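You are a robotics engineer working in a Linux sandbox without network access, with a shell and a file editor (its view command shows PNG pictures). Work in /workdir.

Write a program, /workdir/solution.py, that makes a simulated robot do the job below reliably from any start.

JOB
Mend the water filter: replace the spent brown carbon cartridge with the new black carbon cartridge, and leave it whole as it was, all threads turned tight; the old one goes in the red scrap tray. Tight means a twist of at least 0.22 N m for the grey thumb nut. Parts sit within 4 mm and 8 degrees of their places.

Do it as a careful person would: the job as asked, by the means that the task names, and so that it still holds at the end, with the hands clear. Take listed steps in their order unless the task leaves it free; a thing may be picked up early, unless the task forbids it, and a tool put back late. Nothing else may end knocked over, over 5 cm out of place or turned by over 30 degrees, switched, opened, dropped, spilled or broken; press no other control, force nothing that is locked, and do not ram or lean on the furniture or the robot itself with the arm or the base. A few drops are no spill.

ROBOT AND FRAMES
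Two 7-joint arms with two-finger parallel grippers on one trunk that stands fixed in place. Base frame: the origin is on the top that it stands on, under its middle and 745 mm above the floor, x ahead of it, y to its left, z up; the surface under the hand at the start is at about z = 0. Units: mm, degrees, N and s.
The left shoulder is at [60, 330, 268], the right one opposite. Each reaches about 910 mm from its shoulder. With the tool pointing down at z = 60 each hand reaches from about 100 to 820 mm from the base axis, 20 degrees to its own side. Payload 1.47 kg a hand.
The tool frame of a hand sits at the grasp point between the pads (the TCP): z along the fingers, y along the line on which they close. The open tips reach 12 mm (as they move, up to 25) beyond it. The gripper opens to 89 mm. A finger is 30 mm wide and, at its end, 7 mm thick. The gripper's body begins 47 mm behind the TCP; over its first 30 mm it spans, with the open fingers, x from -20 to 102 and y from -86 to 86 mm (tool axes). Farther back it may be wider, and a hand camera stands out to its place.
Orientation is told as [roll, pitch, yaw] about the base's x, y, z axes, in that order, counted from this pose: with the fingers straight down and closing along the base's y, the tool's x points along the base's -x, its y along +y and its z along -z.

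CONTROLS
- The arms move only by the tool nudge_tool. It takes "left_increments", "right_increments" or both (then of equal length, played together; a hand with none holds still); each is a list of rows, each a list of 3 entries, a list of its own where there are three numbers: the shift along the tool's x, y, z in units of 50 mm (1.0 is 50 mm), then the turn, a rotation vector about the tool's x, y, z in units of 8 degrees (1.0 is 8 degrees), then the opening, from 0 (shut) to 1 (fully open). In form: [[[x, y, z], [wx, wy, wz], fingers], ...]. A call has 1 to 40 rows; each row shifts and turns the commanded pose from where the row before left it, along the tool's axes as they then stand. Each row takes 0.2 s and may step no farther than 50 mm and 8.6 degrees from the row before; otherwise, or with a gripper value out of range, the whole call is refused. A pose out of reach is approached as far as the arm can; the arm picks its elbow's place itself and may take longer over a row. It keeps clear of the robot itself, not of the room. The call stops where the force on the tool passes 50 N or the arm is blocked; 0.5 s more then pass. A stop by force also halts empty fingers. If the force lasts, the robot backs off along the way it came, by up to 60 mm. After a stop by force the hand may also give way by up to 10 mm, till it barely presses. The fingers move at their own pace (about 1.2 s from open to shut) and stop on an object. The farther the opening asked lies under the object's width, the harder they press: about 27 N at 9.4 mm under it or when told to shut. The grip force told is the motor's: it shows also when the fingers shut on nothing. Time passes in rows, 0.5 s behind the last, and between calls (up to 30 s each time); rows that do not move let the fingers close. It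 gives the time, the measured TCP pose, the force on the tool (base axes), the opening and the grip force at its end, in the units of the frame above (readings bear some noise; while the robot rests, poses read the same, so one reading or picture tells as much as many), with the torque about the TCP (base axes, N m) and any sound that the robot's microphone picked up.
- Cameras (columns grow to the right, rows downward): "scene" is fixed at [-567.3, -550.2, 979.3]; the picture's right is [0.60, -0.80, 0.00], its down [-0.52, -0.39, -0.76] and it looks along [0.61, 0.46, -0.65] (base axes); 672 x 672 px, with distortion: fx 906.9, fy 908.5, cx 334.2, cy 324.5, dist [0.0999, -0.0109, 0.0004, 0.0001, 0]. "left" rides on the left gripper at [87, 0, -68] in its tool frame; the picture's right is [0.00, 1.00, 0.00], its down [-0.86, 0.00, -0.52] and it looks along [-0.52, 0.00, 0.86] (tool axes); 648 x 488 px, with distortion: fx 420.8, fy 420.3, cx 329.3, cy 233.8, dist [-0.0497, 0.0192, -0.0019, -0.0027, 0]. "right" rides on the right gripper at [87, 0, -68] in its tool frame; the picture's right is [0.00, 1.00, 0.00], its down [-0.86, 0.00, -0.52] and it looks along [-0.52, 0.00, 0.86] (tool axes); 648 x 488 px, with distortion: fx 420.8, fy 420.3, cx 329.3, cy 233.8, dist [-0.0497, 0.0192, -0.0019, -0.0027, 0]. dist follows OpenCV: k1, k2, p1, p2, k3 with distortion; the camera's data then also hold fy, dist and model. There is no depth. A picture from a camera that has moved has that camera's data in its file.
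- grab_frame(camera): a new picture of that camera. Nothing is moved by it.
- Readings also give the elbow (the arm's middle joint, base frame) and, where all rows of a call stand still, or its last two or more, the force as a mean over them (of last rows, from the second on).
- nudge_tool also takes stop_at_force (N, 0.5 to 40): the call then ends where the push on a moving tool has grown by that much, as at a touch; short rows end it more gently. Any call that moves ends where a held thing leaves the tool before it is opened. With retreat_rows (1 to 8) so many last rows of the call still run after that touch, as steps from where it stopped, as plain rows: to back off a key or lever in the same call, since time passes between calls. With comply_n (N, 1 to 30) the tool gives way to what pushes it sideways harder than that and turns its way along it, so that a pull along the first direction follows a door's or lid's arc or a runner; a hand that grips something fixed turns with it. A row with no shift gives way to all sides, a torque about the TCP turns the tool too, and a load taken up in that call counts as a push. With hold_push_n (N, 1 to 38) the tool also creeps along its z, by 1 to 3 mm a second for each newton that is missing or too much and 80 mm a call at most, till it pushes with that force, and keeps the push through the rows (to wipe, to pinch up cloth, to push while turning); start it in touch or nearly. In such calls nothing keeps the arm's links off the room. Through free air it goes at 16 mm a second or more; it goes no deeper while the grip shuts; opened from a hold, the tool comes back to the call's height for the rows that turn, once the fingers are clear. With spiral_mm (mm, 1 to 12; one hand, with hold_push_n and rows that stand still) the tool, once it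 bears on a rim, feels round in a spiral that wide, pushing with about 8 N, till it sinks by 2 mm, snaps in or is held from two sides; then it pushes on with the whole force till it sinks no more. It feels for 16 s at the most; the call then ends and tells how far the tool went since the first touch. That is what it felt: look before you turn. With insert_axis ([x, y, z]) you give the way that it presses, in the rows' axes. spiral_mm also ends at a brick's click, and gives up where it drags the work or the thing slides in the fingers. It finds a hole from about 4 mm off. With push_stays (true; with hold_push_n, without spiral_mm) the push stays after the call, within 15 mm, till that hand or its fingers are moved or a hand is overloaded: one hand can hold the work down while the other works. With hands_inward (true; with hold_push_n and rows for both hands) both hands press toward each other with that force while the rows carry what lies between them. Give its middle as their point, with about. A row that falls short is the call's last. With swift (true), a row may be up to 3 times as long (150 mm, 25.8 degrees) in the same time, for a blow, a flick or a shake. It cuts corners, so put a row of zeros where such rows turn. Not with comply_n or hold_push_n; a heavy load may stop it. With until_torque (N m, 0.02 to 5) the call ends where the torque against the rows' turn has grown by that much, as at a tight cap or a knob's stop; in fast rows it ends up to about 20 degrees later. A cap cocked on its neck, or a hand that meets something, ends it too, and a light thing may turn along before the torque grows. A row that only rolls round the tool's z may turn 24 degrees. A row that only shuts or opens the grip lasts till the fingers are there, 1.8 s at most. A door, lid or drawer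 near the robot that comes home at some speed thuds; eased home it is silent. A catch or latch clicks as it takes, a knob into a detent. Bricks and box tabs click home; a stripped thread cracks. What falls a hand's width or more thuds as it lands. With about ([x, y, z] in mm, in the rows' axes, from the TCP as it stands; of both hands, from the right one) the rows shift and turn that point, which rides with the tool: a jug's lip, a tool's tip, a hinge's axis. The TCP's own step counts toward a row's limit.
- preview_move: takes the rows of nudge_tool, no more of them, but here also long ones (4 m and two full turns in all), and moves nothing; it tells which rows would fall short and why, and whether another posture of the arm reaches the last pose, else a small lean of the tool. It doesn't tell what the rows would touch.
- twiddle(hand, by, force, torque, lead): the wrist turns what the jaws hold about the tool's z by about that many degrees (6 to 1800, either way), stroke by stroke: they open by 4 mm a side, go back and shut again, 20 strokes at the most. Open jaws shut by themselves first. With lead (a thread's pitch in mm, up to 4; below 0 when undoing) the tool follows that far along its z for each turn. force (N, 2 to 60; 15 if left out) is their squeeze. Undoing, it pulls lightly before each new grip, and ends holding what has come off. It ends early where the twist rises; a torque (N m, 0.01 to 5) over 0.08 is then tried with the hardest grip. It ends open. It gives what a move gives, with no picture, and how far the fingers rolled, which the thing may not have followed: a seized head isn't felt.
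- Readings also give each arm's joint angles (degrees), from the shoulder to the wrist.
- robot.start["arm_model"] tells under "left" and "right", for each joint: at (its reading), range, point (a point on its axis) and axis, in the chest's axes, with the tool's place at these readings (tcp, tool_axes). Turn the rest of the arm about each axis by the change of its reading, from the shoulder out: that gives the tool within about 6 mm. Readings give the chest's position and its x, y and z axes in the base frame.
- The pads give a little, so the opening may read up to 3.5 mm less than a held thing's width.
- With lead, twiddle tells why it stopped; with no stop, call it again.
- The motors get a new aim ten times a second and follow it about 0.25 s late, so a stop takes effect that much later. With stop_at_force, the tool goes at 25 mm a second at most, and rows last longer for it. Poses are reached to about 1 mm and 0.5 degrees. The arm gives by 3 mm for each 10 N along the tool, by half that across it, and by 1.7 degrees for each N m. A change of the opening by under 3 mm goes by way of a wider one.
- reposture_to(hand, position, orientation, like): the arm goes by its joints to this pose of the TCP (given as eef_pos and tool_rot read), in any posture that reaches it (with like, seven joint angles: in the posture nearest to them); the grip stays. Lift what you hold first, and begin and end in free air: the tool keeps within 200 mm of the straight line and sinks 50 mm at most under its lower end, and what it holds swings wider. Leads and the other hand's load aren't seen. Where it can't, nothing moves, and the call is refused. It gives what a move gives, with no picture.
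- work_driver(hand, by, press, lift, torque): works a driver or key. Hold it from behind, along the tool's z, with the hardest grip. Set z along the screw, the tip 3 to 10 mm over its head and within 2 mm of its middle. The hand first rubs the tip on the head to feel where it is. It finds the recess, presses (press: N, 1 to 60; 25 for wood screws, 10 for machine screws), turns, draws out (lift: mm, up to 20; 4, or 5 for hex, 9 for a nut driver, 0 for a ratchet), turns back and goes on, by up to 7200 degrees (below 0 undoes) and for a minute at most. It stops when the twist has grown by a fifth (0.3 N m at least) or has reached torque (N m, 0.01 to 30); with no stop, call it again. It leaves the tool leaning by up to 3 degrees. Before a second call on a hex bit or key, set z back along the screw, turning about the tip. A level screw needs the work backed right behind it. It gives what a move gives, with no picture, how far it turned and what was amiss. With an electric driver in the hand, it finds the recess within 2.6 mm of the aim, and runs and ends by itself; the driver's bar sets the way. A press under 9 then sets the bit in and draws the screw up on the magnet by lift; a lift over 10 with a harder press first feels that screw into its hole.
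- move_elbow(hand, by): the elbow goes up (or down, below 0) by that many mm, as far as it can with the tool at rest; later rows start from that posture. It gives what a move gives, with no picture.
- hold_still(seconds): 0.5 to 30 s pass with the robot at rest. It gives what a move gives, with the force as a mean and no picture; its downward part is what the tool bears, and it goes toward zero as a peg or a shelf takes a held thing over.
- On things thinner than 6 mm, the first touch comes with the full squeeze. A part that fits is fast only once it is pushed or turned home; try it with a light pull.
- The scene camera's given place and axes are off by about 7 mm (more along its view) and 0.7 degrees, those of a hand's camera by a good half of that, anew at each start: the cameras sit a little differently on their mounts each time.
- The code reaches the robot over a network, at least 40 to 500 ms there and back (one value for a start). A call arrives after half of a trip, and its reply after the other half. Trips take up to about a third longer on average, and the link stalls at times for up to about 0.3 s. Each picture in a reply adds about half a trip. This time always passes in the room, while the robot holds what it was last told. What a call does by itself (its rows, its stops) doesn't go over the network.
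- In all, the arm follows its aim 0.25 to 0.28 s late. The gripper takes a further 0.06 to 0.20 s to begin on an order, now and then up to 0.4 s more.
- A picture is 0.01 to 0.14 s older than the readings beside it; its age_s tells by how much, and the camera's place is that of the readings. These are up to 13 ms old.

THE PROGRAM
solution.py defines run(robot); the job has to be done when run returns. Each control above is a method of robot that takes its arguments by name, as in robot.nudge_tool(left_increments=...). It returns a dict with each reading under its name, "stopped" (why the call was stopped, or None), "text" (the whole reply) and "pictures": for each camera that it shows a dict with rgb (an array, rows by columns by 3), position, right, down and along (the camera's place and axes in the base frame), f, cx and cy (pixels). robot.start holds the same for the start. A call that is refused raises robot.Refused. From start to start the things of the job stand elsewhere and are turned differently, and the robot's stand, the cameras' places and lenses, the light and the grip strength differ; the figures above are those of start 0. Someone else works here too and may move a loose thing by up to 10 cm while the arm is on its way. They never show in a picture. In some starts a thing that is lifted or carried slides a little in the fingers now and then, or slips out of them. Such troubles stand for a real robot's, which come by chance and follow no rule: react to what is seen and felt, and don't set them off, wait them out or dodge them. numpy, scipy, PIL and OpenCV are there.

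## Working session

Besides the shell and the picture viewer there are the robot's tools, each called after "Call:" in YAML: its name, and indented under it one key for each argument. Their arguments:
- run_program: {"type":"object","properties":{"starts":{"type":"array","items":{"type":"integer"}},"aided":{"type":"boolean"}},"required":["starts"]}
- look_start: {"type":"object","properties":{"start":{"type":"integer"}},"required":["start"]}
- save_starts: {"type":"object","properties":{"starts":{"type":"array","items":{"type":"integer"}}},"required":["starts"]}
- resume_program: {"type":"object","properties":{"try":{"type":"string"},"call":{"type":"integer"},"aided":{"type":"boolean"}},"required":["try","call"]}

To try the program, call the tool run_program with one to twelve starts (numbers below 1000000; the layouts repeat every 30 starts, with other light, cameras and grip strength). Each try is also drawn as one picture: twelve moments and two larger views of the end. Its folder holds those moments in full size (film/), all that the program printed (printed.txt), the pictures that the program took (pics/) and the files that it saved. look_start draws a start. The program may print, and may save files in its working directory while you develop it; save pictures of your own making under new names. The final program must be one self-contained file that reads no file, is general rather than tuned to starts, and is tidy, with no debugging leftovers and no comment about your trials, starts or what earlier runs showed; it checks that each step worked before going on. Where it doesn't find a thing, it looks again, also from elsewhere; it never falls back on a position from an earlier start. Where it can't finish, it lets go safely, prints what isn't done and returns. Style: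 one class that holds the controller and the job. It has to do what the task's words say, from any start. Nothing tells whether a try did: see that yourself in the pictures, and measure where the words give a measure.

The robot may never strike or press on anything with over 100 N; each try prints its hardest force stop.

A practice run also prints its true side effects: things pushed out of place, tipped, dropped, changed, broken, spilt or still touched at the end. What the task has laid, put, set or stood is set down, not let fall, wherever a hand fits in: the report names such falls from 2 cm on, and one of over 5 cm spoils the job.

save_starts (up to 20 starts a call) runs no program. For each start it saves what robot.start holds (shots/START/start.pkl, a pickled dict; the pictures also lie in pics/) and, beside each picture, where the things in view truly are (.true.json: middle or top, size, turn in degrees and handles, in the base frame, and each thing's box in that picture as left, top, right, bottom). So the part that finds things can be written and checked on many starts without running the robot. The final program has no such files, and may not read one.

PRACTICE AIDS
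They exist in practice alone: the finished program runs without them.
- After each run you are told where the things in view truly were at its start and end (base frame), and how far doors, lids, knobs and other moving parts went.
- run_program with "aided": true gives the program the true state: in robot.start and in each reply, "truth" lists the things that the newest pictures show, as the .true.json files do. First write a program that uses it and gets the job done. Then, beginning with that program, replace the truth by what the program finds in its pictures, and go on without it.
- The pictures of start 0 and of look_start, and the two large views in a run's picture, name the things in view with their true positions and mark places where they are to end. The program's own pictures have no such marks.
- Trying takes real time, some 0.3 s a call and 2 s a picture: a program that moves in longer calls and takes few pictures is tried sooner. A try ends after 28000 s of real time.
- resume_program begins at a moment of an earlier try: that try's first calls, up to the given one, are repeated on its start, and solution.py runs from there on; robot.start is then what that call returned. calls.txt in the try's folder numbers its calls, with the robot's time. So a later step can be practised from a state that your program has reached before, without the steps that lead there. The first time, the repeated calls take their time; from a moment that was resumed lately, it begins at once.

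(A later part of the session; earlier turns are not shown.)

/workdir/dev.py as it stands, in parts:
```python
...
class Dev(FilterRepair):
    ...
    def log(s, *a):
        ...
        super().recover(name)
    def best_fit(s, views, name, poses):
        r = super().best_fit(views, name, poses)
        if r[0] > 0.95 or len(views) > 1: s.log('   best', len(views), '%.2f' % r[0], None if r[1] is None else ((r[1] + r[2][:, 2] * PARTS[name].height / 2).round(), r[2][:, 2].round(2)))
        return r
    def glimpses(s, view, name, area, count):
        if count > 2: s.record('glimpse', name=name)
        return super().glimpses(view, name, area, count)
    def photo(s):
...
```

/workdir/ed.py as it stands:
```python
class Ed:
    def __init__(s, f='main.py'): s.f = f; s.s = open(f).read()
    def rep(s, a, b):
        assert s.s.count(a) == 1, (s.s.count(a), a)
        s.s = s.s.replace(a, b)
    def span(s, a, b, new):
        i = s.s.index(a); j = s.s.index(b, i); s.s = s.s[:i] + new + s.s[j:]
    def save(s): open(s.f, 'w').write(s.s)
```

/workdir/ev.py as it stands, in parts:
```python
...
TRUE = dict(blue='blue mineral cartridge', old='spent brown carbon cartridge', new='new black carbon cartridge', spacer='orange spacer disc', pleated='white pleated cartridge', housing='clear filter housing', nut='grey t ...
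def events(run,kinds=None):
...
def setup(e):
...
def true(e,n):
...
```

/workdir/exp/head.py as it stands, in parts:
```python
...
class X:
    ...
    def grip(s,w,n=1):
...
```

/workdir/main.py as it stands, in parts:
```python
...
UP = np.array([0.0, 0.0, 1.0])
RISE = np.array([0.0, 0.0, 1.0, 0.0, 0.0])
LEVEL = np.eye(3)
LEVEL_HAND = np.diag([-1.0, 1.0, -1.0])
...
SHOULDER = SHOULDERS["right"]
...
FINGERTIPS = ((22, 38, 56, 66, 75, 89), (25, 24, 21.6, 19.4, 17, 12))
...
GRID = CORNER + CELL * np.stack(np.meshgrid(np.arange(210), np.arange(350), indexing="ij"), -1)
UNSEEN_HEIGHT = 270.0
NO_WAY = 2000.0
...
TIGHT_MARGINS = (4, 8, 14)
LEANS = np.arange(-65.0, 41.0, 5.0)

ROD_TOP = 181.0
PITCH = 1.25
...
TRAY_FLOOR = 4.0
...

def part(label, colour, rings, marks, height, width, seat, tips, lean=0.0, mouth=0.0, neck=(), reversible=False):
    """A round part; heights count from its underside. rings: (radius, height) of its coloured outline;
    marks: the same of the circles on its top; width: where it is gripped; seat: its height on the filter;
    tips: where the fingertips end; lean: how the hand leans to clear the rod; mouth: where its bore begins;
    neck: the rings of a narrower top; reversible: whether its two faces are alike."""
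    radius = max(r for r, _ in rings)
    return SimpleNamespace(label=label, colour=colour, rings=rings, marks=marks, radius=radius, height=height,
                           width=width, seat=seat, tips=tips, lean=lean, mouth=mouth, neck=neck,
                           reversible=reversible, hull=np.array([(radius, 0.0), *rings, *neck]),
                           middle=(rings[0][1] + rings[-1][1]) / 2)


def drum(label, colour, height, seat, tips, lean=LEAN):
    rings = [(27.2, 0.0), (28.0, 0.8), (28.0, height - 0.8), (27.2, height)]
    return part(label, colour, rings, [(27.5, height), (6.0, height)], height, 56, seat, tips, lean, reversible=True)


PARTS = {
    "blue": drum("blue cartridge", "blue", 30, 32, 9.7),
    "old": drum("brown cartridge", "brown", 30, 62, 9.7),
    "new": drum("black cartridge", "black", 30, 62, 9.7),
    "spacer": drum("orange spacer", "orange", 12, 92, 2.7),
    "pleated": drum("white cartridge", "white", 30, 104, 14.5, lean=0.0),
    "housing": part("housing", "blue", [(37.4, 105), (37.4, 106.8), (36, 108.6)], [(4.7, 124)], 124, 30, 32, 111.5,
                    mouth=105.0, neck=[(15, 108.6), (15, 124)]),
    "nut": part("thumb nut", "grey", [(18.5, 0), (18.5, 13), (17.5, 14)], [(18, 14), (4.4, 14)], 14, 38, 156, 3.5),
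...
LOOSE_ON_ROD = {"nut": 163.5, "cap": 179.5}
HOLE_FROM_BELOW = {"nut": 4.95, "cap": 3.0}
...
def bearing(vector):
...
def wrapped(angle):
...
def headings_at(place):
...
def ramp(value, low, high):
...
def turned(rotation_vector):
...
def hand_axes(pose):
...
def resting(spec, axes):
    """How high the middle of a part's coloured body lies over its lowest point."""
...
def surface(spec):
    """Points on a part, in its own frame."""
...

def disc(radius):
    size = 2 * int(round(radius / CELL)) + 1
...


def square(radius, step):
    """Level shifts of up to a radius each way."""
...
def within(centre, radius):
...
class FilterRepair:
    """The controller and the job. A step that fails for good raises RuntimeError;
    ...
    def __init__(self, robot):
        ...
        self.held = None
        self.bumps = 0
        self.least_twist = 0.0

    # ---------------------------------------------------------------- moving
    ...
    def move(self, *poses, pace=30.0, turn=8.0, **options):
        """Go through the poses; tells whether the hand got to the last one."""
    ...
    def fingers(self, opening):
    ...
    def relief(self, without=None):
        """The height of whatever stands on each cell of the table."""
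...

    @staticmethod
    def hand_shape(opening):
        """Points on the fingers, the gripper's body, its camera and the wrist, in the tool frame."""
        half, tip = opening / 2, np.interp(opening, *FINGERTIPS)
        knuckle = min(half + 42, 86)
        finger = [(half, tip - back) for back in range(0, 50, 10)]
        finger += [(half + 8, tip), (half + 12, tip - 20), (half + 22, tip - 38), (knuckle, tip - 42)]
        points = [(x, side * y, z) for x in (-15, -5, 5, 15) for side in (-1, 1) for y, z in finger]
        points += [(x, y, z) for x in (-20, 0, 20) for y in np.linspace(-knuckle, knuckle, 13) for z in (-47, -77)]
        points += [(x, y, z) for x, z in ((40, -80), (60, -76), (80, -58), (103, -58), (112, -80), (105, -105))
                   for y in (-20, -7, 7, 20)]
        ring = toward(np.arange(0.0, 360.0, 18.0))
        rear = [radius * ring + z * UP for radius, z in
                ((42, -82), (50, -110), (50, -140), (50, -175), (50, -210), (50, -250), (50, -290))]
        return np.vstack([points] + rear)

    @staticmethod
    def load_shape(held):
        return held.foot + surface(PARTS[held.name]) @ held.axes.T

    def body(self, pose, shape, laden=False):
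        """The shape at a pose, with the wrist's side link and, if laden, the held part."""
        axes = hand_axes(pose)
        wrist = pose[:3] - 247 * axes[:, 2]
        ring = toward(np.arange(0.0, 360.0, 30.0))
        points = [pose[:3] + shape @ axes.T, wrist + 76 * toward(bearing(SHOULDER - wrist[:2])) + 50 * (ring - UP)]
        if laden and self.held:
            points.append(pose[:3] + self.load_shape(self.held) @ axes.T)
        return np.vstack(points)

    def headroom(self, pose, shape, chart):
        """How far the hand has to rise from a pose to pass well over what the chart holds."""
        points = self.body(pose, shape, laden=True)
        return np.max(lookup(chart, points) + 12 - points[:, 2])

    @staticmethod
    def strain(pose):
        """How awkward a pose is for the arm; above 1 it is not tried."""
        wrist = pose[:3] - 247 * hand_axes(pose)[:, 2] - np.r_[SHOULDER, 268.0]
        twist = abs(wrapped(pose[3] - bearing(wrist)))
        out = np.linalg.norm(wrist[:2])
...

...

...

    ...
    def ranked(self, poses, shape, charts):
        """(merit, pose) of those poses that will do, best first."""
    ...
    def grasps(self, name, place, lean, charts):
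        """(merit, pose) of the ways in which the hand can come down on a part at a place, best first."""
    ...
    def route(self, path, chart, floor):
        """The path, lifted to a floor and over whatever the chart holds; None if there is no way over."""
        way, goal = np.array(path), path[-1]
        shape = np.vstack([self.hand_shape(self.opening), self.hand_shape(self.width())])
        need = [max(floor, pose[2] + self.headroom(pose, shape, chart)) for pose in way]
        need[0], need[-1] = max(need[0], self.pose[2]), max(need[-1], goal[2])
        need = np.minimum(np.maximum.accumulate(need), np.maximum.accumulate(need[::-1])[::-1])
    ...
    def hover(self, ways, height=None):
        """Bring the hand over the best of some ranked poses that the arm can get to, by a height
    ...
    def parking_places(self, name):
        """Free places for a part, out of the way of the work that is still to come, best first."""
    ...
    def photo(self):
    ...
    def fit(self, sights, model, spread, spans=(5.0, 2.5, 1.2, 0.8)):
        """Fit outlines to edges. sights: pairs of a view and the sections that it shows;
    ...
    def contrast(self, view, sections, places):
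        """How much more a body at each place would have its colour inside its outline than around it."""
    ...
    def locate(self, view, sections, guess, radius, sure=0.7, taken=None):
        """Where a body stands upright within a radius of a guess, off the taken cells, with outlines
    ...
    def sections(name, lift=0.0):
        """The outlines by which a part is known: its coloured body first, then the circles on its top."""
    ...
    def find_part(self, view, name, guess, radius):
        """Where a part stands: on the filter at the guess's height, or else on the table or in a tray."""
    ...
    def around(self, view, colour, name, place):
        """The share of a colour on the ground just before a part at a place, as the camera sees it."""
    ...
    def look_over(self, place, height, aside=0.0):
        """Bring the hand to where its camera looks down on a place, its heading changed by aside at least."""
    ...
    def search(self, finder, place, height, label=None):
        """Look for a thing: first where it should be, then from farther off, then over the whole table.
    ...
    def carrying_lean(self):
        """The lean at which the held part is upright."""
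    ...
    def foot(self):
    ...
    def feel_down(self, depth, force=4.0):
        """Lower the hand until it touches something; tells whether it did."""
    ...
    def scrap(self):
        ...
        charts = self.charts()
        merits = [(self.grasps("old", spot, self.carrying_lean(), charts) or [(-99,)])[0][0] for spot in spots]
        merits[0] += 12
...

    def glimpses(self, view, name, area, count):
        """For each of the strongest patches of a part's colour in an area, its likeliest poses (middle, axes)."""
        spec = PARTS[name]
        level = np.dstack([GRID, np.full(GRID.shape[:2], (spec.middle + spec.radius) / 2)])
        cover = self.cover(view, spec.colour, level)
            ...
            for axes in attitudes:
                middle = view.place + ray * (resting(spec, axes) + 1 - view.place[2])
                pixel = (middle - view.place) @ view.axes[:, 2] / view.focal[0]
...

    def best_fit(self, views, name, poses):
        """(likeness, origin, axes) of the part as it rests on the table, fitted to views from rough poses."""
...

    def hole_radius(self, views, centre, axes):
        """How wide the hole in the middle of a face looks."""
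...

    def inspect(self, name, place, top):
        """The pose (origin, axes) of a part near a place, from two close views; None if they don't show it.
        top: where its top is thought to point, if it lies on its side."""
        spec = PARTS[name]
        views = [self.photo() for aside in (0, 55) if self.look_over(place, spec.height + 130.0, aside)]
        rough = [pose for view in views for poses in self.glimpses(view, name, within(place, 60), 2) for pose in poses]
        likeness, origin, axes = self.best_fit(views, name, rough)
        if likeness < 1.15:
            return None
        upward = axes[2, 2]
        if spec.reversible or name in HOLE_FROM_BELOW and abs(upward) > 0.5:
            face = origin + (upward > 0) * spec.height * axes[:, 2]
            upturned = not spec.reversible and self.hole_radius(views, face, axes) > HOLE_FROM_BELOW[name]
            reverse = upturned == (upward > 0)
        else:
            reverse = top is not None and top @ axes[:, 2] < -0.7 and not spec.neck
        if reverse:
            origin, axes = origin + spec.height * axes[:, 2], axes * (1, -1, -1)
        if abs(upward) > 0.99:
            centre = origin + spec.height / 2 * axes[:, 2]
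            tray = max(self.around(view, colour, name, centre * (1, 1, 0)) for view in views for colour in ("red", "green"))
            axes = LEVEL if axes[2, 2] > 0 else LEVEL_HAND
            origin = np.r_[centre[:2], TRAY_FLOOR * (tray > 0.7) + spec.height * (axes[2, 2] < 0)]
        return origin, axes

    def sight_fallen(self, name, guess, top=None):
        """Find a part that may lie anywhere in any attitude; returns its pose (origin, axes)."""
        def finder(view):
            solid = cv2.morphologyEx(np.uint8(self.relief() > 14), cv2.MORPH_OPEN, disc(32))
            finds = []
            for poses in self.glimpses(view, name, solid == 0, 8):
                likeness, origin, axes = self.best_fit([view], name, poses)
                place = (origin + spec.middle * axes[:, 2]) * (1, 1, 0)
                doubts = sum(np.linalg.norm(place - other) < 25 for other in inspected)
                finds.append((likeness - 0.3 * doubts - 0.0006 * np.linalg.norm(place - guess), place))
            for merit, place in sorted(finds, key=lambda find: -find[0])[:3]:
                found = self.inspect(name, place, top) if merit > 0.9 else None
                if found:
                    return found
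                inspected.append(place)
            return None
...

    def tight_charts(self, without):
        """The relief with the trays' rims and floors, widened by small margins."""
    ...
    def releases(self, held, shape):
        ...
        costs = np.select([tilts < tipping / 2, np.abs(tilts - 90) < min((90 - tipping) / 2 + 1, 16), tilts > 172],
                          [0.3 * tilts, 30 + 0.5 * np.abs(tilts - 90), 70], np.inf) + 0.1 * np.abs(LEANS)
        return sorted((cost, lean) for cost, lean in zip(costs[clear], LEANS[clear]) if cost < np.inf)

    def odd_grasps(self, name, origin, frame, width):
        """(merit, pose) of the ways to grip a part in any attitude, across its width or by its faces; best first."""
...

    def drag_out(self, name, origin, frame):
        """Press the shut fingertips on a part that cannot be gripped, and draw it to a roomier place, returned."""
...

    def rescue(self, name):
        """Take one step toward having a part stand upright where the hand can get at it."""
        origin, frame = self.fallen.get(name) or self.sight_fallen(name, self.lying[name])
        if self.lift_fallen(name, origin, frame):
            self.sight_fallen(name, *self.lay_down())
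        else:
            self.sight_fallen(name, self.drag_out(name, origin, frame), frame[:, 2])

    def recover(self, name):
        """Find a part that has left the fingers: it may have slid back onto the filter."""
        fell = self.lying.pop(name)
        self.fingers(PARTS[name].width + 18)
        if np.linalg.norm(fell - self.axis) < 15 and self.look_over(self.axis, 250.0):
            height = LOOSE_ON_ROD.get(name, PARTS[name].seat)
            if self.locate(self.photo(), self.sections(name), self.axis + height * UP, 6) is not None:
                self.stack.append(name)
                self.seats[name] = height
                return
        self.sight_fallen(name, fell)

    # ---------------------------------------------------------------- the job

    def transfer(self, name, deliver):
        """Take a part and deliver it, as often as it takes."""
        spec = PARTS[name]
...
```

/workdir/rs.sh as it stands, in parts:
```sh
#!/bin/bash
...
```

```bash
cd /workdir && ls runs | cut -c1-3 | uniq -c | tr '\n' ' '; echo; for r in runs/0*_start*; do [ -f $r/log.txt ] && ! grep -q 'DROP' $r/log.txt && grep -q 'SLIP' $r/log.txt && echo "$r $(grep -E 'SLIP|=== STEP' $r/log.txt | grep -B1 SLIP | tr -s ' ' | tr '\n' ' ' | cut -c1-200)"; done; grep -c 'SLIP' runs/028_start*/log.txt | tr '\n' ' ';  grep -c ' DROP ' runs/028_start*/log.txt | tr '\n' ' '
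```

```text
      1 003       1 004       1 005       1 006       1 007       1 008       1 009      12 010       2 011       6 012       1 013       1 015       8 016       1 017       8 018      12 019       1 020      12 021      12 022       8 023       1 024       1 025       1 026       1 027      12 028 
runs/016_start55 === STEP 4 spacer park call 162  SLIP spacer [ 300. -100. 325. 55. -0.] 
runs/016_start56 === STEP 4 spacer park call 170  SLIP spacer [168. 26. 222. 53. 35.] 
runs/018_start52 === STEP 4 spacer park call 185  SLIP spacer [186. -52. 209. 36. 35.] 
runs/019_start48 === STEP 2 housing park call 125  SLIP housing [186. -14. 296. 68. 0.] 
runs/019_start60 === STEP 2 housing park call 120  SLIP housing [146. -8. 225. 75. 0.] 
runs/021_start115 === STEP 4 spacer park call 168  SLIP spacer [123. -42. 151. -10. 35.] 
runs/021_start50 === STEP 1 nut park call 59  SLIP nut [130. 47. 152. 135. 0.] 
runs/021_start72 === STEP 6 new install call 225  SLIP new [ 84. -104. 206. 38. 35.] 
runs/024_start50  SLIP nut [130. 47. 152. 135. 0.] 
runs/025_start50  SLIP nut [130. 47. 152. 135. 0.] 
runs/026_start50  SLIP nut [130. 47. 152. 135. 0.] 
runs/027_start72  SLIP new [ 84. -104. 206. 38. 35.] 
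runs/028_start0/log.txt:4 runs/028_start1/log.txt:2 runs/028_start10/log.txt:2 runs/028_start11/log.txt:3 runs/028_start2/log.txt:1 runs/028_start3/log.txt:1 runs/028_start4/log.txt:2 runs/028_start5/log.txt:1 runs/028_start6/log.txt:3 runs/028_start7/log.txt:1 runs/028_start8/log.txt:1 runs/028_start9/log.txt:3 runs/028_start0/log.txt:4 runs/028_start1/log.txt:1 runs/028_start10/log.txt:2 runs/028_start11/log.txt:3 runs/028_start2/log.txt:1 runs/028_start3/log.txt:1 runs/028_start4/log.txt:2 runs/028_start5/log.txt:1 runs/028_start6/log.txt:3 runs/028_start7/log.txt:1 runs/028_start8/log.txt:1 runs/028_start9/log.txt:2 
```

```bash
cd /workdir && grep -A45 'RESCUE housing call 178' runs/028_start7/log.txt | sed -E 's/ T-?[0-9.]+ / /; s/, /,/g' | cut -c1-190 | head -48; echo; grep -A22 'RESCUE housing call 376' runs/028_start4/log.txt | sed -E 's/ T-?[0-9.]+ / /; s/, /,/g' | cut -c1-190;  W=300 ./rs.sh runs/028_start{9,1}; grep -A12 SLIP runs/019_start48/log.txt | cut -c1-150 | head -14
```

```text
  RESCUE housing call 178
180 t=281/402 nudge right_i=15 p[366.9,-333.7,80.0] r[0,0,-180] F[0.3,0.0,-0.8] w41.7 q[25,-17,-28,161,-14,36,9] e562 
  HOVER 11 [ 365. -334.   51.    0.    0.] [-5] [-5]
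181 t=282/403 nudge right_i=1 p[365.7,-333.0,81.1] r[0,0,-180] F[-1.0,0.7,-0.7] w41.7 q[25,-18,-28,161,-14,36,9] e560 
182 t=284/404 nudge right_i=7 stop_at=4.0 p[366.7,-333.6,72.8] r[0,0,-180] F[0.5,-0.7,-0.4] w41.7 q[25,-16,-28,161,-13,34,9] e563 stopped in row 4 (right hand): the force on the tool changed
183 t=286/406 nudge right_i=6 p[365.8,-332.9,122.9] r[0,0,-180] F[-0.1,0.0,-0.1] w41.7 q[23,-25,-25,158,-14,46,10] e556 
  LIFT False None
  DRAG
185 t=289/409 nudge right_i=12 p[491.3,-326.6,133.0] r[0,0,110] F[0.6,-1.1,-0.4] w0.0 q[20,0,-20,133,0,46,70] e562 
  HOVER 25 [ 491. -328.  104.  -70.    0.] [10] [10]
186 t=292/411 nudge right_i=8 stop_at=4.0 p[491.9,-326.9,98.0] r[0,0,110] F[-0.3,0.6,1.6] w0.0 q[20,5,-19,135,3,40,68] e553 
187 t=293/412 nudge right_i=5 p[490.9,-327.0,137.4] r[0,0,110] F[-0.1,0.1,0.2] w0.0 q[20,0,-19,133,0,47,70] e558 
188 t=296/416 nudge right_i=1 p[491.2,-327.2,137.7] r[0,0,110] F[-0.1,0.0,-0.2] w17.9 q[20,0,-19,133,0,47,70] e558 
189 t=298/417 nudge right_i=4 p[491.5,-327.1,167.8] r[0,0,110] F[0.0,0.4,0.7] w17.9 q[19,-3,-19,131,-1,52,71] e565 

  RESCUE housing call 376
378 t=529/635 nudge right_i=18 p[61.8,-121.3,56.4] r[0,60,-148] F[-0.1,0.8,0.2] w42.7 q[108,-6,37,174,-60,62,167] e562 
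379 t=530/636 move_ hand=right by=300.0 p[61.6,-121.0,56.6] r[0,60,-148] F[0.3,0.1,0.4] w42.7 q[108,-7,37,174,-61,61,166] e564 right hand out of reach,approached as far as the arm can: row 1
  HOVER 4 [  63. -124.   29.   33.  -60.] [-5] [-5]
380 t=531/637 nudge right_i=1 p[62.3,-122.9,58.5] r[0,60,-148] F[0.0,0.5,0.6] w42.7 q[109,-8,37,174,-59,61,165] e561 
381 t=532/637 nudge right_i=1 p[64.1,-123.9,59.5] r[0,60,-148] F[0.0,0.3,0.3] w42.7 q[109,-9,37,175,-59,61,165] e563 
382 t=533/638 nudge right_i=6 stop_at=4.0 p[65.1,-124.8,48.0] r[0,60,-148] F[0.5,0.6,0.3] w42.7 q[121,-3,23,174,-64,62,170] e563 stopped in row 4 (right hand): the force on the tool changed 
383 t=535/639 nudge right_i=6 p[65.7,-125.1,98.4] r[0,60,-148] F[-0.1,-0.3,-0.1] w42.7 q[127,-25,23,178,-49,66,151] e553 
  LIFT False None
  DRAG
385 t=540/642 nudge right_i=19 p[160.4,-59.5,164.3] r[0,0,-120] F[-0.5,-0.7,-0.2] w0.0 q[140,-70,-60,152,-54,85,56] e397 
386 t=542/642 move_ hand=right by=300.0 p[160.3,-59.3,164.3] r[0,0,-120] F[-0.2,-0.6,-0.1] w0.0 q[85,-33,-15,157,-10,56,18] e542 right hand out of reach,approached as far as the arm can: row
  HOVER 30 [157. -57. 134.  60.   0.] [8] [8]
387 t=544/644 nudge right_i=8 stop_at=4.0 p[160.1,-59.7,127.4] r[0,0,-120] F[-0.6,0.1,-0.1] w0.0 q[85,-29,-16,161,-10,48,17] e552 
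388 t=546/645 nudge right_i=5 p[160.0,-59.0,167.9] r[0,0,-120] F[0.3,0.1,-0.4] w0.0 q[84,-34,-14,157,-9,56,17] e539 
390 t=549/646 nudge right_i=10 p[78.6,-139.5,249.2] r[0,0,-124] F[-0.1,0.2,0.7] w88.8 q[86,-62,-2,158,-1,84,30] e453 
391 t=550/647 nudge right_i=1 p[78.7,-139.5,249.2] r[0,0,-124] F[0.5,0.8,0.6] w88.8 q[86,-62,-2,158,-1,84,30] e454 
392 photo
   best 1 1.25 (array([117.,-71., 56.]),array([-0.12,-0.58,-0.81]))
394 t=553/650 nudge right_i=4 p[114.3,-96.1,254.5] r[0,0,-133] F[1.0,0.3,-0.2] w88.8 q[81,-49,-4,152,-2,78,33] e499 
395 t=554/650 nudge right_i=1 p[114.1,-96.2,254.4] r[0,0,-133] F[0.0,-0.4,-0.1] w88.8 q[82,-49,-4,152,-2,78,32] e499 
396 photo
398 t=557/653 nudge right_i=10 p[113.2,-97.5,253.9] r[0,0,167] F[0.0,0.0,-0.3] w88.8 q[65,-50,9,152,7,78,82] e497 
### runs/028_start9
 SLIP housing 182 71 311 73 0 | NOSET 360 -216 0 wood
DROP old 264 -49 193 
SLIP old 262 -47 229 143 35 | best 2 1.40 269,-66, 15 , -0.03, 0.03, 1 | INSPECT old 269 -66 0 269.2,-65.5, 15 ,0,0 true 269.0,-65.0,15.0 180 168.0
DROP new 189 17 195 
SLIP new 190 20 230 71 35 | best 2 1.59 161,-72, 13 , 0 ,0.04,1 | INSPECT new 161 -73 0 161.1,-72.1, 15 ,0,0 true 161.0,-72.0,15.0 180 -46.0|

### runs/028_start1
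 DROP new 225 -141 145 
SLIP new 228 -140 181 15 35 | best 2 1.38 357,-138, 26 , -0.19,-0.98, 0 | INSPECT new 357 -140 0 357,-138.3, 26.4 ,90,-101 true 357.0,-137.0,28.0 90 -11.0| HOVER 0 None 
RESCUE new call 263| HOVER 0 None | HOVER 19 349 -137 41 169 10 -21 -21 | LIFT True 30, 30, 0.0 , 31, 5.0 , 31, -5.0 | best 2 1.39 171, 92, 28 , -0.97, 0.26, 0.01 | INSPECT new 171 91 0 170.9, 92.4, 27.8 ,90,165 true 171.0,93.0,28.0 90 -105.0| HOVER 0 None 
RESCUE new call 289| HOVER 531 162 95 38 165 20 16 16 | LIFT True 56, 8, -65.0 , 9, -60.0 , 10, -55.0 | HOVER 4 81 181 27 159 -65 0 0 | best 2 1.62 71,183, 14 , -0.02,-0 , 1 | INSPECT new 72 183 0 71.3,182.9, 15 ,0,0 true 71.0,184.0,15.0 180 -151.0
SLIP housing 137 -72 328 75 -0 | best 2 1.96 73,-99, 62 , 0,-0, 1 | INSPECT housing 73 -99 0 72.7,-98.7, 62 ,0,0 true 73.0,-98.0,62.0 0 -39.0|

  SLIP housing [186. -14. 296.  68.   0.]
140 t=215/280 nudge right_i=1 p[186.5, -13.1, 295.3] r[0, 0, -112] F[0.2, -0.5, 0.9] T0.03 w47.7 q[47, -28, 18, 131, 8, 76, -8] e548 
142 t=217/282 nudge right_i=4 p[186.6, -13.3, 250.2] r[0, 0, -112] F[-0.6, 0.8, 0.0] T-0.02 w47.7 q[47, -28, 19, 138, 9, 69, -8] e551 
143 t=218/282 nudge right_i=1 p[186.6, -13.4, 250.1] r[0, 0, -112] F[-0.2, -0.2, -0.7] T0.0 w47.7 q[47, -28, 18, 138, 9, 68, -8] e548 
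144 photo
146 t=220/285 nudge right_i=2 p[186.6, -13.3, 250.0] r[0, 0, -112] F[0.0, -0.4, -0.5] T-0.01 w88.8 q[47, -28, 18, 138, 9, 68, -8] e548 
147 t=221/286 nudge right_i=1 p[186.6, -13.3, 250.0] r[0, 0, -112] F[0.4, 0.5, -0.8] T-0.01 w88.8 q[47, -28, 18, 138, 9, 68, -8] e548 
148 photo
  FILTER housing [186.2 -13.7   0. ] blue [186. -13.  32.] base [195.0, -6.0, 91.0] -53.0
150 t=223/289 nudge right_i=3 p[186.6, -13.2, 228.2] r[0, 0, -112] F[-0.4, -0.4, -0.3] T-0.01 w69.8 q[47, -27, 19, 141, 9, 65, -8] e550 
151 t=224/289 nudge right_i=1 p[186.6, -13.5, 228.2] r[0, 0, -112] F[-0.7, 0.1, 0.3] T0.01 w69.6 q[47, -27, 19, 141, 9, 65, -8] e550 
152 photo
  PART housing [185.9 -14.6  32. ] true [186. -14.  32.] guess [186.2 -13.7  32. ] tilt 0 q (0.92, 0.93)
```

```bash
cd /workdir && cp main.py main_v5.py && python3 - <<'E'
from ed import Ed
e = Ed()
# parts: grips
e.span("def part(label", "def drum(", '''def part(label, colour, rings, marks, height, width, seat, tips,
         lean=0.0, mouth=0.0, neck=(), grips=(), reversible=False):
    """A round part; heights count from its underside. rings: (radius, height) of its coloured outline;
    marks: the same of the circles on its top; width: where it is gripped; seat: its height on the filter;
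    tips: where the fingertips end; lean: how the hand leans to clear the rod; mouth: where its bore begins;
    neck: the rings of a narrower top; grips: (width, from, to) of the stretches by which it can be held,
    unless they are its flank and its faces; reversible: whether its two faces are alike."""
    radius = max(r for r, _ in rings)
    return SimpleNamespace(label=label, colour=colour, rings=rings, marks=marks, radius=radius, height=height,
                           width=width, seat=seat, tips=tips, lean=lean, mouth=mouth, neck=neck,
                           grips=grips or [(width, 0, height), (height, 0, height)], reversible=reversible,
                           hull=np.array([(radius, 0.0), *rings, *neck]), middle=(rings[0][1] + rings[-1][1]) / 2)


''')
e.rep("mouth=105.0, neck=[(15, 108.6), (15, 124)]),", "mouth=105.0, neck=[(15, 108.6), (15, 124)],\n                    grips=[(30, 111.5, 124), (74, 72, 102), (74, 40, 70), (74, 4, 34)]),")
# route: start too near the wall
e.rep("""        need = [max(floor, pose[2] + self.headroom(pose, shape, chart)) for pose in way]
""", """        need = np.array([max(floor, pose[2] + self.headroom(pose, shape, chart)) for pose in way])
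        need[:4][need[:4] > NO_WAY / 2] = UNSEEN_HEIGHT
""")
e.rep('''"""The path, lifted to a floor and over whatever the chart holds; None if there is no way over."""''',
      '''"""The path, lifted to a floor and over whatever the chart holds; None if there is no way over.
        A hand that stands too near a wall has its first steps to get away from it."""''')
# glimpses with a floor
e.rep('''    def glimpses(self, view, name, area, count):
        """For each of the strongest patches of a part's colour in an area, its likeliest poses (middle, axes)."""''',
'''    def glimpses(self, view, name, area, floor, count):
        """For each of the strongest patches of a part's colour in an area, the likeliest poses (middle, axes)
        in which it would rest there on a floor."""''')
e.rep("np.full(GRID.shape[:2], (spec.middle + spec.radius) / 2)", "np.full(GRID.shape[:2], floor + (spec.middle + spec.radius) / 2)")
e.rep("ray * (resting(spec, axes) + 1 - view.place[2])", "ray * (floor + resting(spec, axes) + 1 - view.place[2])")
e.span("    def best_fit(", "    def hole_radius(", '''    def best_fit(self, views, name, floor, poses):
        """(likeness, origin, axes) of a part that rests on a floor, fitted to views from rough poses.
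        Only the table's height is known well."""
        def model(x):
            frame = axes @ turned(np.r_[x[3:], 0])
            height = floor + resting(spec, frame) + 1 + play * np.tanh(x[2] / play)
            return np.r_[middle[:2] + x[:2], height] - spec.middle * frame[:, 2], frame, self.mount

        spec, play, fits = PARTS[name], 24.0 if floor else 4.0, [(-np.inf, None, None)]
        for middle, axes in poses:
            sights = [(view, self.shown(view, name, *model(np.zeros(5))[:2])) for view in views]
            x, _ = self.fit(sights, model, np.array([4, 4, 0.75 * play, 10, 10]), (6.0, 4.0, 2.0, 1.2, 0.8))
            fits.append((np.mean([self.likeness(view, name, *model(x)[:2]) for view in views]), *model(x)[:2]))
        return max(fits, key=lambda fit: fit[0])

''')
e.span("    def inspect(", "    def tight_charts(", '''    def inspect(self, name, place, top):
        """The pose (origin, axes) of a part that rests near a place, from two close views; None if they don't
        show it. top: where its top is thought to point, if it lies on its side."""
        spec, floor, area = PARTS[name], place[2], within(place, 60)
        views = [self.photo() for aside in (0, 55) if self.look_over(place, floor + spec.height + 130.0, aside)]
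        rough = [pose for view in views for poses in self.glimpses(view, name, area, floor, 2) for pose in poses]
        likeness, origin, axes = self.best_fit(views, name, floor, rough)
        if likeness < 1.15:
            return None
        upward = axes[2, 2]
        if spec.reversible or name in HOLE_FROM_BELOW and abs(upward) > 0.5:
            face = origin + (upward > 0) * spec.height * axes[:, 2]
            upturned = not spec.reversible and self.hole_radius(views, face, axes) > HOLE_FROM_BELOW[name]
            reverse = upturned == (upward > 0)
        else:
            reverse = top is not None and top @ axes[:, 2] < -0.7 and not spec.neck
        if reverse:
            origin, axes = origin + spec.height * axes[:, 2], axes * (1, -1, -1)
        if abs(upward) > 0.99 and not floor:
            spot = (origin + spec.middle * axes[:, 2]) * (1, 1, 0)
            tray = max(self.around(view, colour, name, spot) for view in views for colour in ("red", "green"))
            axes = LEVEL if axes[2, 2] > 0 else LEVEL_HAND
            origin = spot + (TRAY_FLOOR * (tray > 0.7) + spec.height * (axes[2, 2] < 0)) * UP
        return origin, axes

    def hunt(self, view, name, guess):
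        """(merit, place) of the spots where a view may show a part: on the table, or caught on the filter."""
        spec, last = PARTS[name], PARTS[self.stack[-1]]
        solid = cv2.morphologyEx(np.uint8(self.relief() > 14), cv2.MORPH_OPEN, disc(32))
        perches = [BASE_TOP, last.seat + last.height] + [ROD_TOP - spec.mouth] * (spec.mouth > 0)
        for area, floor, count in [(solid == 0, 0.0, 8)] + [(within(self.axis, 66), floor, 2) for floor in perches]:
            for poses in self.glimpses(view, name, area, floor, count):
                likeness, origin, axes = self.best_fit([view], name, floor, poses)
                place = np.r_[(origin + spec.middle * axes[:, 2])[:2], floor]
                yield likeness - 0.0006 * np.linalg.norm(place - guess), place

    def sight_fallen(self, name, guess, top=None):
        """Find a part that may lie anywhere in any attitude; returns its pose (origin, axes)."""
        def finder(view):
            finds = [(merit - 0.3 * sum(np.linalg.norm(place - other) < 25 for other in inspected), place)
                     for merit, place in self.hunt(view, name, guess)]
            for merit, place in sorted(finds, key=lambda find: -find[0])[:3]:
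                found = self.inspect(name, place, top) if merit > 0.9 else None
                if found:
                    return found
                inspected.append(place)
            return None

        spec, guess, inspected = PARTS[name], guess * (1, 1, 0), []
        self.lying.pop(name, None)
        self.fallen.pop(name, None)
        origin, axes = self.search(finder, guess, max(250.0, ROD_TOP + spec.height), spec.label)
        points = origin + surface(spec) @ axes.T
        self.lying[name] = np.r_[points.mean(axis=0)[:2], points[:, 2].max() - spec.height]
        if axes[2, 2] < 1:
            self.fallen[name] = origin, axes
        return origin, axes

''')
e.rep("ROD_TOP = 181.0", "BASE_TOP = 32.0\nROD_TOP = 181.0")
e.span("    def odd_grasps(", "    def drag_out(", '''    @staticmethod
    def strikes(spec, points):
        """Whether any of some points, given in a part's frame, comes too near it."""
        radius, height = np.hypot(points[:, 0], points[:, 1]), points[:, 2]
        inside = radius < np.interp(height - 2, spec.hull[:, 1], spec.hull[:, 0]) + 3
        return np.any(inside & (height > -2) & (height < spec.height + 2))

    def odd_grasps(self, name, origin, frame, grip):
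        """(merit, pose) of the ways to take a part in any attitude by one of its grips; best first."""
        spec, axis, charts, (width, low, high) = PARTS[name], frame[:, 2], self.tight_charts(name), grip
        shape, shut, tip = self.hand_shape(width + 12), self.hand_shape(width), np.interp(width, *FINGERTIPS)
        floor = (origin + surface(spec) @ frame.T)[:, 2].min().clip(0, None)
        waist = origin + np.arange(low, high + 0.5)[:, None] * axis
        outward, ways = bearing(origin[:2] - SHOULDER), []
        headings = outward + wrapped(bearing(axis) + np.arange(0.0, 360.0, 15.0) - outward)
        for heading, lean in product(headings, LEANS[1::2]):
            axes = hand_axes([0, 0, 0, heading, lean])
            askew = np.linalg.norm(np.cross(axis, axes[:, 1])) if width == spec.height else abs(axis @ axes[:, 1])
            for side, depth in product(range(-15, 16, 5), (2, 4, 6, 9, 13, 18)) if askew < 0.14 else ():
                pose = np.r_[waist.mean(axis=0) - axes @ (side, 0, tip - depth), heading, lean]
                on_pad = (waist - pose[:3]) @ axes
                touch = min(np.sum((np.abs(on_pad[:, 0]) < 13) & (on_pad[:, 2] < tip - 3)), 14)
                if touch < 5 or pose[2] + (shut @ axes[2]).min() < floor + 1.5:
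                    continue
                ease = self.ease(pose, shape, charts)
                if ease is not None and not self.strikes(spec, (pose[:3] + shape @ axes.T - origin) @ frame):
                    merit = ease + touch + min(depth, 9) / 2 - abs(side) / 5 - abs(lean) / 10 - 40 * askew
                    held = self.holding(name, origin, frame, width, pose[:3], axes)
                    ways += [(merit - cost, pose) for cost, _ in self.releases(held, shut)[:1]]
        return sorted(ways, key=lambda way: -way[0])

    def reach_for_fallen(self, name, origin, frame):
        """Bring the hand over the best grasp of a part in any attitude; returns it with its width, or None."""
        options = [(self.odd_grasps(name, origin, frame, grip), grip[0]) for grip in PARTS[name].grips]
        for ways, width in sorted(options, key=lambda option: -best(option[0])):
            self.opening = width + 12
            grasp = self.hover(ways)
            if grasp is not None:
                return grasp, width
        return None

    def lift_fallen(self, name, origin, frame, grasp, width):
        """Grip a part in any attitude and lift it, from under what may overhang it; tells whether that was done."""
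        if not self.settle(grasp):
            return False
        if self.squeeze(width):
            self.take_hold(name, origin, frame, width)
            self.move(self.pose + 14 * RISE, stop_at_force=8.0)
            shape, chart = self.hand_shape(width), cv2.dilate(self.relief(), disc(4))
            exits = (self.pose + np.r_[shift, 0, 0] for shift in sorted(square(64, 8), key=np.linalg.norm))
            if np.linalg.norm((origin - self.axis)[:2]) > 50:
                self.move(next((pose for pose in exits if self.headroom(pose, shape, chart) < 12), self.pose),
                          stop_at_force=5.0)
            if self.move(self.pose + 30 * RISE, stop_at_force=8.0):
                return True
            self.feel_down(45.0)
        self.let_go()
        return False

    def outlook(self, pose):
        """The merit of the best way to take the held part up again, once it is let go at a pose."""
        held, axes = self.held, hand_axes(pose)
        return best(self.odd_grasps(held.name, pose[:3] + axes @ held.foot, axes @ held.axes, PARTS[held.name].grips[0]))

    def lay_down(self):
        """Set the held part on a free place, as upright as the hold allows; returns that place and its top's way."""
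        held, charts, places = self.held, self.tight_charts(None), self.parking_places(self.held.name)
        load = self.load_shape(held)
        shape = np.vstack([self.hand_shape(held.width + 18), load])
        for cost, lean in self.releases(held, self.hand_shape(held.width)) + [(0, self.pose[4])]:
            poses = []
            for place in places:
                for heading in headings_at(place)[::2]:
                    points = load @ hand_axes([0, 0, 0, heading, lean]).T
                    poses.append(np.r_[place[:2] - points.mean(axis=0)[:2], -points[:, 2].min(), heading, lean])
            ways = self.ranked(poses, shape, charts)
            if ON_ITS_SIDE <= cost < UPSIDE_DOWN:
                ways = sorted(((merit + self.outlook(pose), pose) for merit, pose in ways[:40]), key=lambda way: -way[0])
            pose = self.hover(ways, 40.0)
            if pose is not None:
                self.feel_down(55.0)
                place, top = self.foot(), hand_axes(pose) @ held.axes[:, 2]
                self.let_go()
                return place, top
        raise RuntimeError(f"there is no free place for the {PARTS[held.name].label}")

''')
e.rep("[0.3 * tilts, 30 + 0.5 * np.abs(tilts - 90), 70], np.inf) + 0.1 * np.abs(LEANS)", "[0.3 * tilts, ON_ITS_SIDE + 0.5 * np.abs(tilts - 90), UPSIDE_DOWN], np.inf)\n        costs += 0.1 * np.abs(LEANS)")
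e.rep("LEANS = np.arange(-65.0, 41.0, 5.0)", "LEANS = np.arange(-65.0, 41.0, 5.0)\nON_ITS_SIDE = 30.0\nUPSIDE_DOWN = 70.0")
e.rep("def disc(radius):", '''def best(ways):
    """The merit of the first of some ranked ways."""
    return ways[0][0] if ways else -99.0


def disc(radius):''')
e.rep('''merits = [(self.grasps("old", spot, self.carrying_lean(), charts) or [(-99,)])[0][0] for spot in spots]''',
      '''merits = [best(self.grasps("old", spot, self.carrying_lean(), charts)) for spot in spots]''')
e.span("    def rescue(", "    # ---------------------------------------------------------------- the job", '''    def rescue(self, name):
        """Take one step toward having a part stand upright where the hand can get at it."""
        origin, frame = self.fallen.get(name) or self.sight_fallen(name, self.lying[name])
        grasp = self.reach_for_fallen(name, origin, frame) if self.misses < 2 else None
        missed = grasp is not None and not self.lift_fallen(name, origin, frame, *grasp)
        self.misses = self.misses + 1 if missed else 0
        if self.held:
            self.sight_fallen(name, *self.lay_down())
        else:
            self.sight_fallen(name, self.lying[name] if missed else self.drag_out(name, origin, frame), frame[:, 2])

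    def recover(self, name):
        """Find a part that has left the fingers: it may have slid back onto the filter."""
        spec, fell = PARTS[name], self.lying.pop(name)
        self.fingers(spec.width + 18)
        if np.linalg.norm(fell - self.axis) < 50 and self.look_over(self.axis, max(250.0, ROD_TOP + spec.height)):
            height = LOOSE_ON_ROD.get(name, spec.seat)
            if self.locate(self.photo(), self.sections(name), self.axis + height * UP, 6) is not None:
                self.stack.append(name)
                self.seats[name] = height
                return
        self.sight_fallen(name, fell)

''')
e.rep("        self.bumps = 0\n", "        self.bumps = 0\n        self.misses = 0\n")
e.save()
d = Ed('dev.py')
d.rep("def best_fit(s, views, name, poses):\n        r = super().best_fit(views, name, poses)", "def best_fit(s, views, name, floor, poses):\n        r = super().best_fit(views, name, floor, poses)")
d.rep("s.log('   best', len(views), '%.2f' % r[0],", "s.log('   best', len(views), '%.2f' % r[0], 'fl%d' % floor if floor else '',")
d.rep("def glimpses(s, view, name, area, count):", "def glimpses(s, view, name, area, floor, count):")
d.rep("super().glimpses(view, name, area, count)", "super().glimpses(view, name, area, floor, count)")
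d.save()
E
grep -n "best\b" main.py | grep -v '"""' | head -30
```

```text
136:def best(ways):
614:        line, best = np.arange(len(pixels)), np.argmax(merit, axis=1)
615:        before, peak, after = (slope[line, best + k] for k in range(3))
616:        offset = along[best + 1] + 0.25 * (before - after) / np.minimum(before - 2 * peak + after, -1e-6)
617:        return pixels + offset[:, None] * normals, (merit[line, best] > 0.004) & self.in_picture(view, pixels)
688:        best, best_merit = None, sure + 0.38
700:                best, best_merit = place, merit
701:        return best
1069:        merits = [best(self.grasps("old", spot, self.carrying_lean(), charts)) for spot in spots]
1411:        for ways, width in sorted(options, key=lambda option: -best(option[0])):
1439:        return best(self.odd_grasps(held.name, pose[:3] + axes @ held.foot, axes @ held.axes, PARTS[held.name].grips[0]))
```

```bash
cd /workdir && python3 - <<'E'
from ed import Ed
e = Ed()
e.rep("def best(ways):", "def top_merit(ways):")
e.rep("merits = [best(self", "merits = [top_merit(self")
e.rep("-best(option[0])", "-top_merit(option[0])")
e.rep("""        held, axes = self.held, hand_axes(pose)
        return best(self.odd_grasps(held.name, pose[:3] + axes @ held.foot, axes @ held.axes, PARTS[held.name].grips[0]))""",
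"""        name, axes = self.held.name, hand_axes(pose)
        origin, frame = pose[:3] + axes @ self.held.foot, axes @ self.held.axes
        return top_merit(self.odd_grasps(name, origin, frame, PARTS[name].grips[0]))""")
e.rep("""                pulls.append((min(room[-1], spec.radius + 60) - 0.1 * np.linalg.norm(pull), np.r_[pull, 0, 0]))
""", """                reach = min(np.linalg.norm((centre + pull)[:2] - SHOULDER), 260)
                merit = min(room[-1], spec.radius + 60) + 0.3 * reach - 0.1 * np.linalg.norm(pull)
                pulls.append((merit, np.r_[pull, 0, 0]))
""")
e.save()
E
cat > t3.py <<'E'
from ev import *
import glob
class New(FilterRepair):
    @staticmethod
    def colour(view, name):
        if name!='brown' : return FilterRepair.colour(view,name)
        if 'b2' not in view.colours:
            hue, sat, value = view.hsv
            warm = ramp(hue, 12, 18) * ramp(hue, 44, 38)
            plain = (warm > 0.5) & (sat > 0.26) & (sat < 0.6) & (value > 0.15)
            wood, light = float(np.median(sat[plain])), float(np.median(value[plain]))
            ex = sat - wood - 0.25*np.clip(1 - value/light, 0, 0.4)
            view.colours['b2'] = (warm * ramp(ex, 0.03, 0.16) * ramp(sat*value, 0.56, 0.42)).astype(np.float32)
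        return view.colours['b2']
out=[]
for run in sorted(glob.glob('runs/02[18]_start*')):
    for e in [e for e in events(run,['part']) if e['name']=='old' and TRUE['old'] in e['truth']]:
        j,v=setup(e); t=true(e,'old'); r=[]
        for cls in (FilterRepair, New):
            j.__class__=cls
            p=j.find_part(v,'old',e['guess'],e['radius'])
            r.append('None' if p is None else '%.1f c%.2f'%(np.linalg.norm(p-t), j.contrast(v,j.sections('old')[:1],p[None])[0]))
        print(run[5:], e['radius'], *r, sep=' | ', end='\n' if e['radius']>100 else '  ||  ')
ims=[]
for e in list(events('runs/028_start2',['glimpse']))[:1]+[e for e in events('runs/028_start9',['glimpse']) if e['name']=='old'][:1]:
    j,v=setup(e); a=np.uint8(255*(v.rgb/255)**.8)
    ims.append(np.hstack([a]+[np.dstack([np.uint8(255*c.colour(v,'brown'))]*3) for c in (FilterRepair,New)]))
cv2.imwrite('t.png',cv2.resize(np.vstack(ims)[...,::-1],None,fx=.7,fy=.7,interpolation=cv2.INTER_AREA))
E
python3 t3.py
```

```text
021_start115 | 20 | 1.3 c0.91 | 1.3 c0.93  ||  021_start115 | 300 | 0.6 c0.91 | 0.6 c1.00
021_start38 | 20 | 0.6 c0.58 | 0.6 c0.75  ||  021_start38 | 300 | 0.7 c0.92 | 0.7 c0.98
021_start45 | 20 | 0.7 c0.81 | 0.7 c0.71  ||  021_start45 | 300 | 1.2 c0.86 | 1.2 c1.00
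021_start51 | 20 | 1.2 c0.59 | 1.1 c0.69  ||  021_start51 | 300 | 0.6 c0.92 | 0.6 c0.98
021_start57 | 20 | 0.7 c0.62 | 0.7 c0.78  ||  021_start57 | 300 | 0.2 c0.87 | 0.2 c0.97
021_start58 | 20 | 1.4 c0.54 | 1.4 c0.60  ||  021_start58 | 300 | 0.6 c0.78 | 0.6 c0.89
021_start62 | 20 | 0.8 c0.61 | 0.8 c0.66  ||  021_start62 | 300 | 1.4 c0.86 | 1.4 c0.98
021_start63 | 20 | 1.2 c0.74 | 1.2 c0.87  ||  021_start63 | 300 | 0.6 c0.76 | 0.6 c0.90
021_start66 | 20 | 0.3 c0.88 | 0.3 c0.87  ||  021_start66 | 300 | 0.7 c0.90 | 0.7 c0.93
021_start72 | 20 | 0.4 c0.92 | 0.4 c0.93  ||  021_start72 | 300 | 0.1 c0.90 | 0.1 c0.98
021_start90 | 20 | 0.7 c0.52 | 0.7 c0.68  ||  021_start90 | 300 | 1.0 c0.82 | 1.0 c0.92
028_start0 | 20 | 0.5 c0.50 | 0.5 c0.66  ||  028_start0 | 300 | 0.6 c0.60 | 0.5 c0.79
028_start1 | 20 | 1.2 c0.94 | 1.2 c0.93  ||  028_start1 | 300 | 0.5 c0.89 | 0.5 c0.98
028_start10 | 20 | 0.3 c0.62 | 0.3 c0.76  ||  028_start10 | 300 | 0.6 c0.85 | 0.6 c0.92
028_start11 | 20 | 0.2 c0.85 | 0.2 c0.92  ||  028_start11 | 300 | 0.3 c0.93 | 0.3 c1.00
028_start2 | 20 | 0.4 c0.77 | 0.4 c0.86  ||  028_start3 | 20 | 1.1 c0.92 | 1.1 c0.92  ||  028_start3 | 300 | 0.7 c0.77 | 0.7 c0.91
028_start4 | 20 | 0.6 c0.56 | 0.6 c0.72  ||  028_start4 | 300 | 0.5 c0.96 | 0.5 c1.00
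028_start6 | 20 | 0.4 c0.91 | 0.4 c0.91  ||  028_start6 | 300 | 0.2 c0.92 | 0.2 c0.93
028_start9 | 20 | 0.6 c0.93 | 0.6 c0.92  ||  028_start9 | 20 | 0.7 c0.61 | 0.7 c0.63  ||  028_start9 | 300 | 0.8 c0.54 | 0.8 c0.87
```

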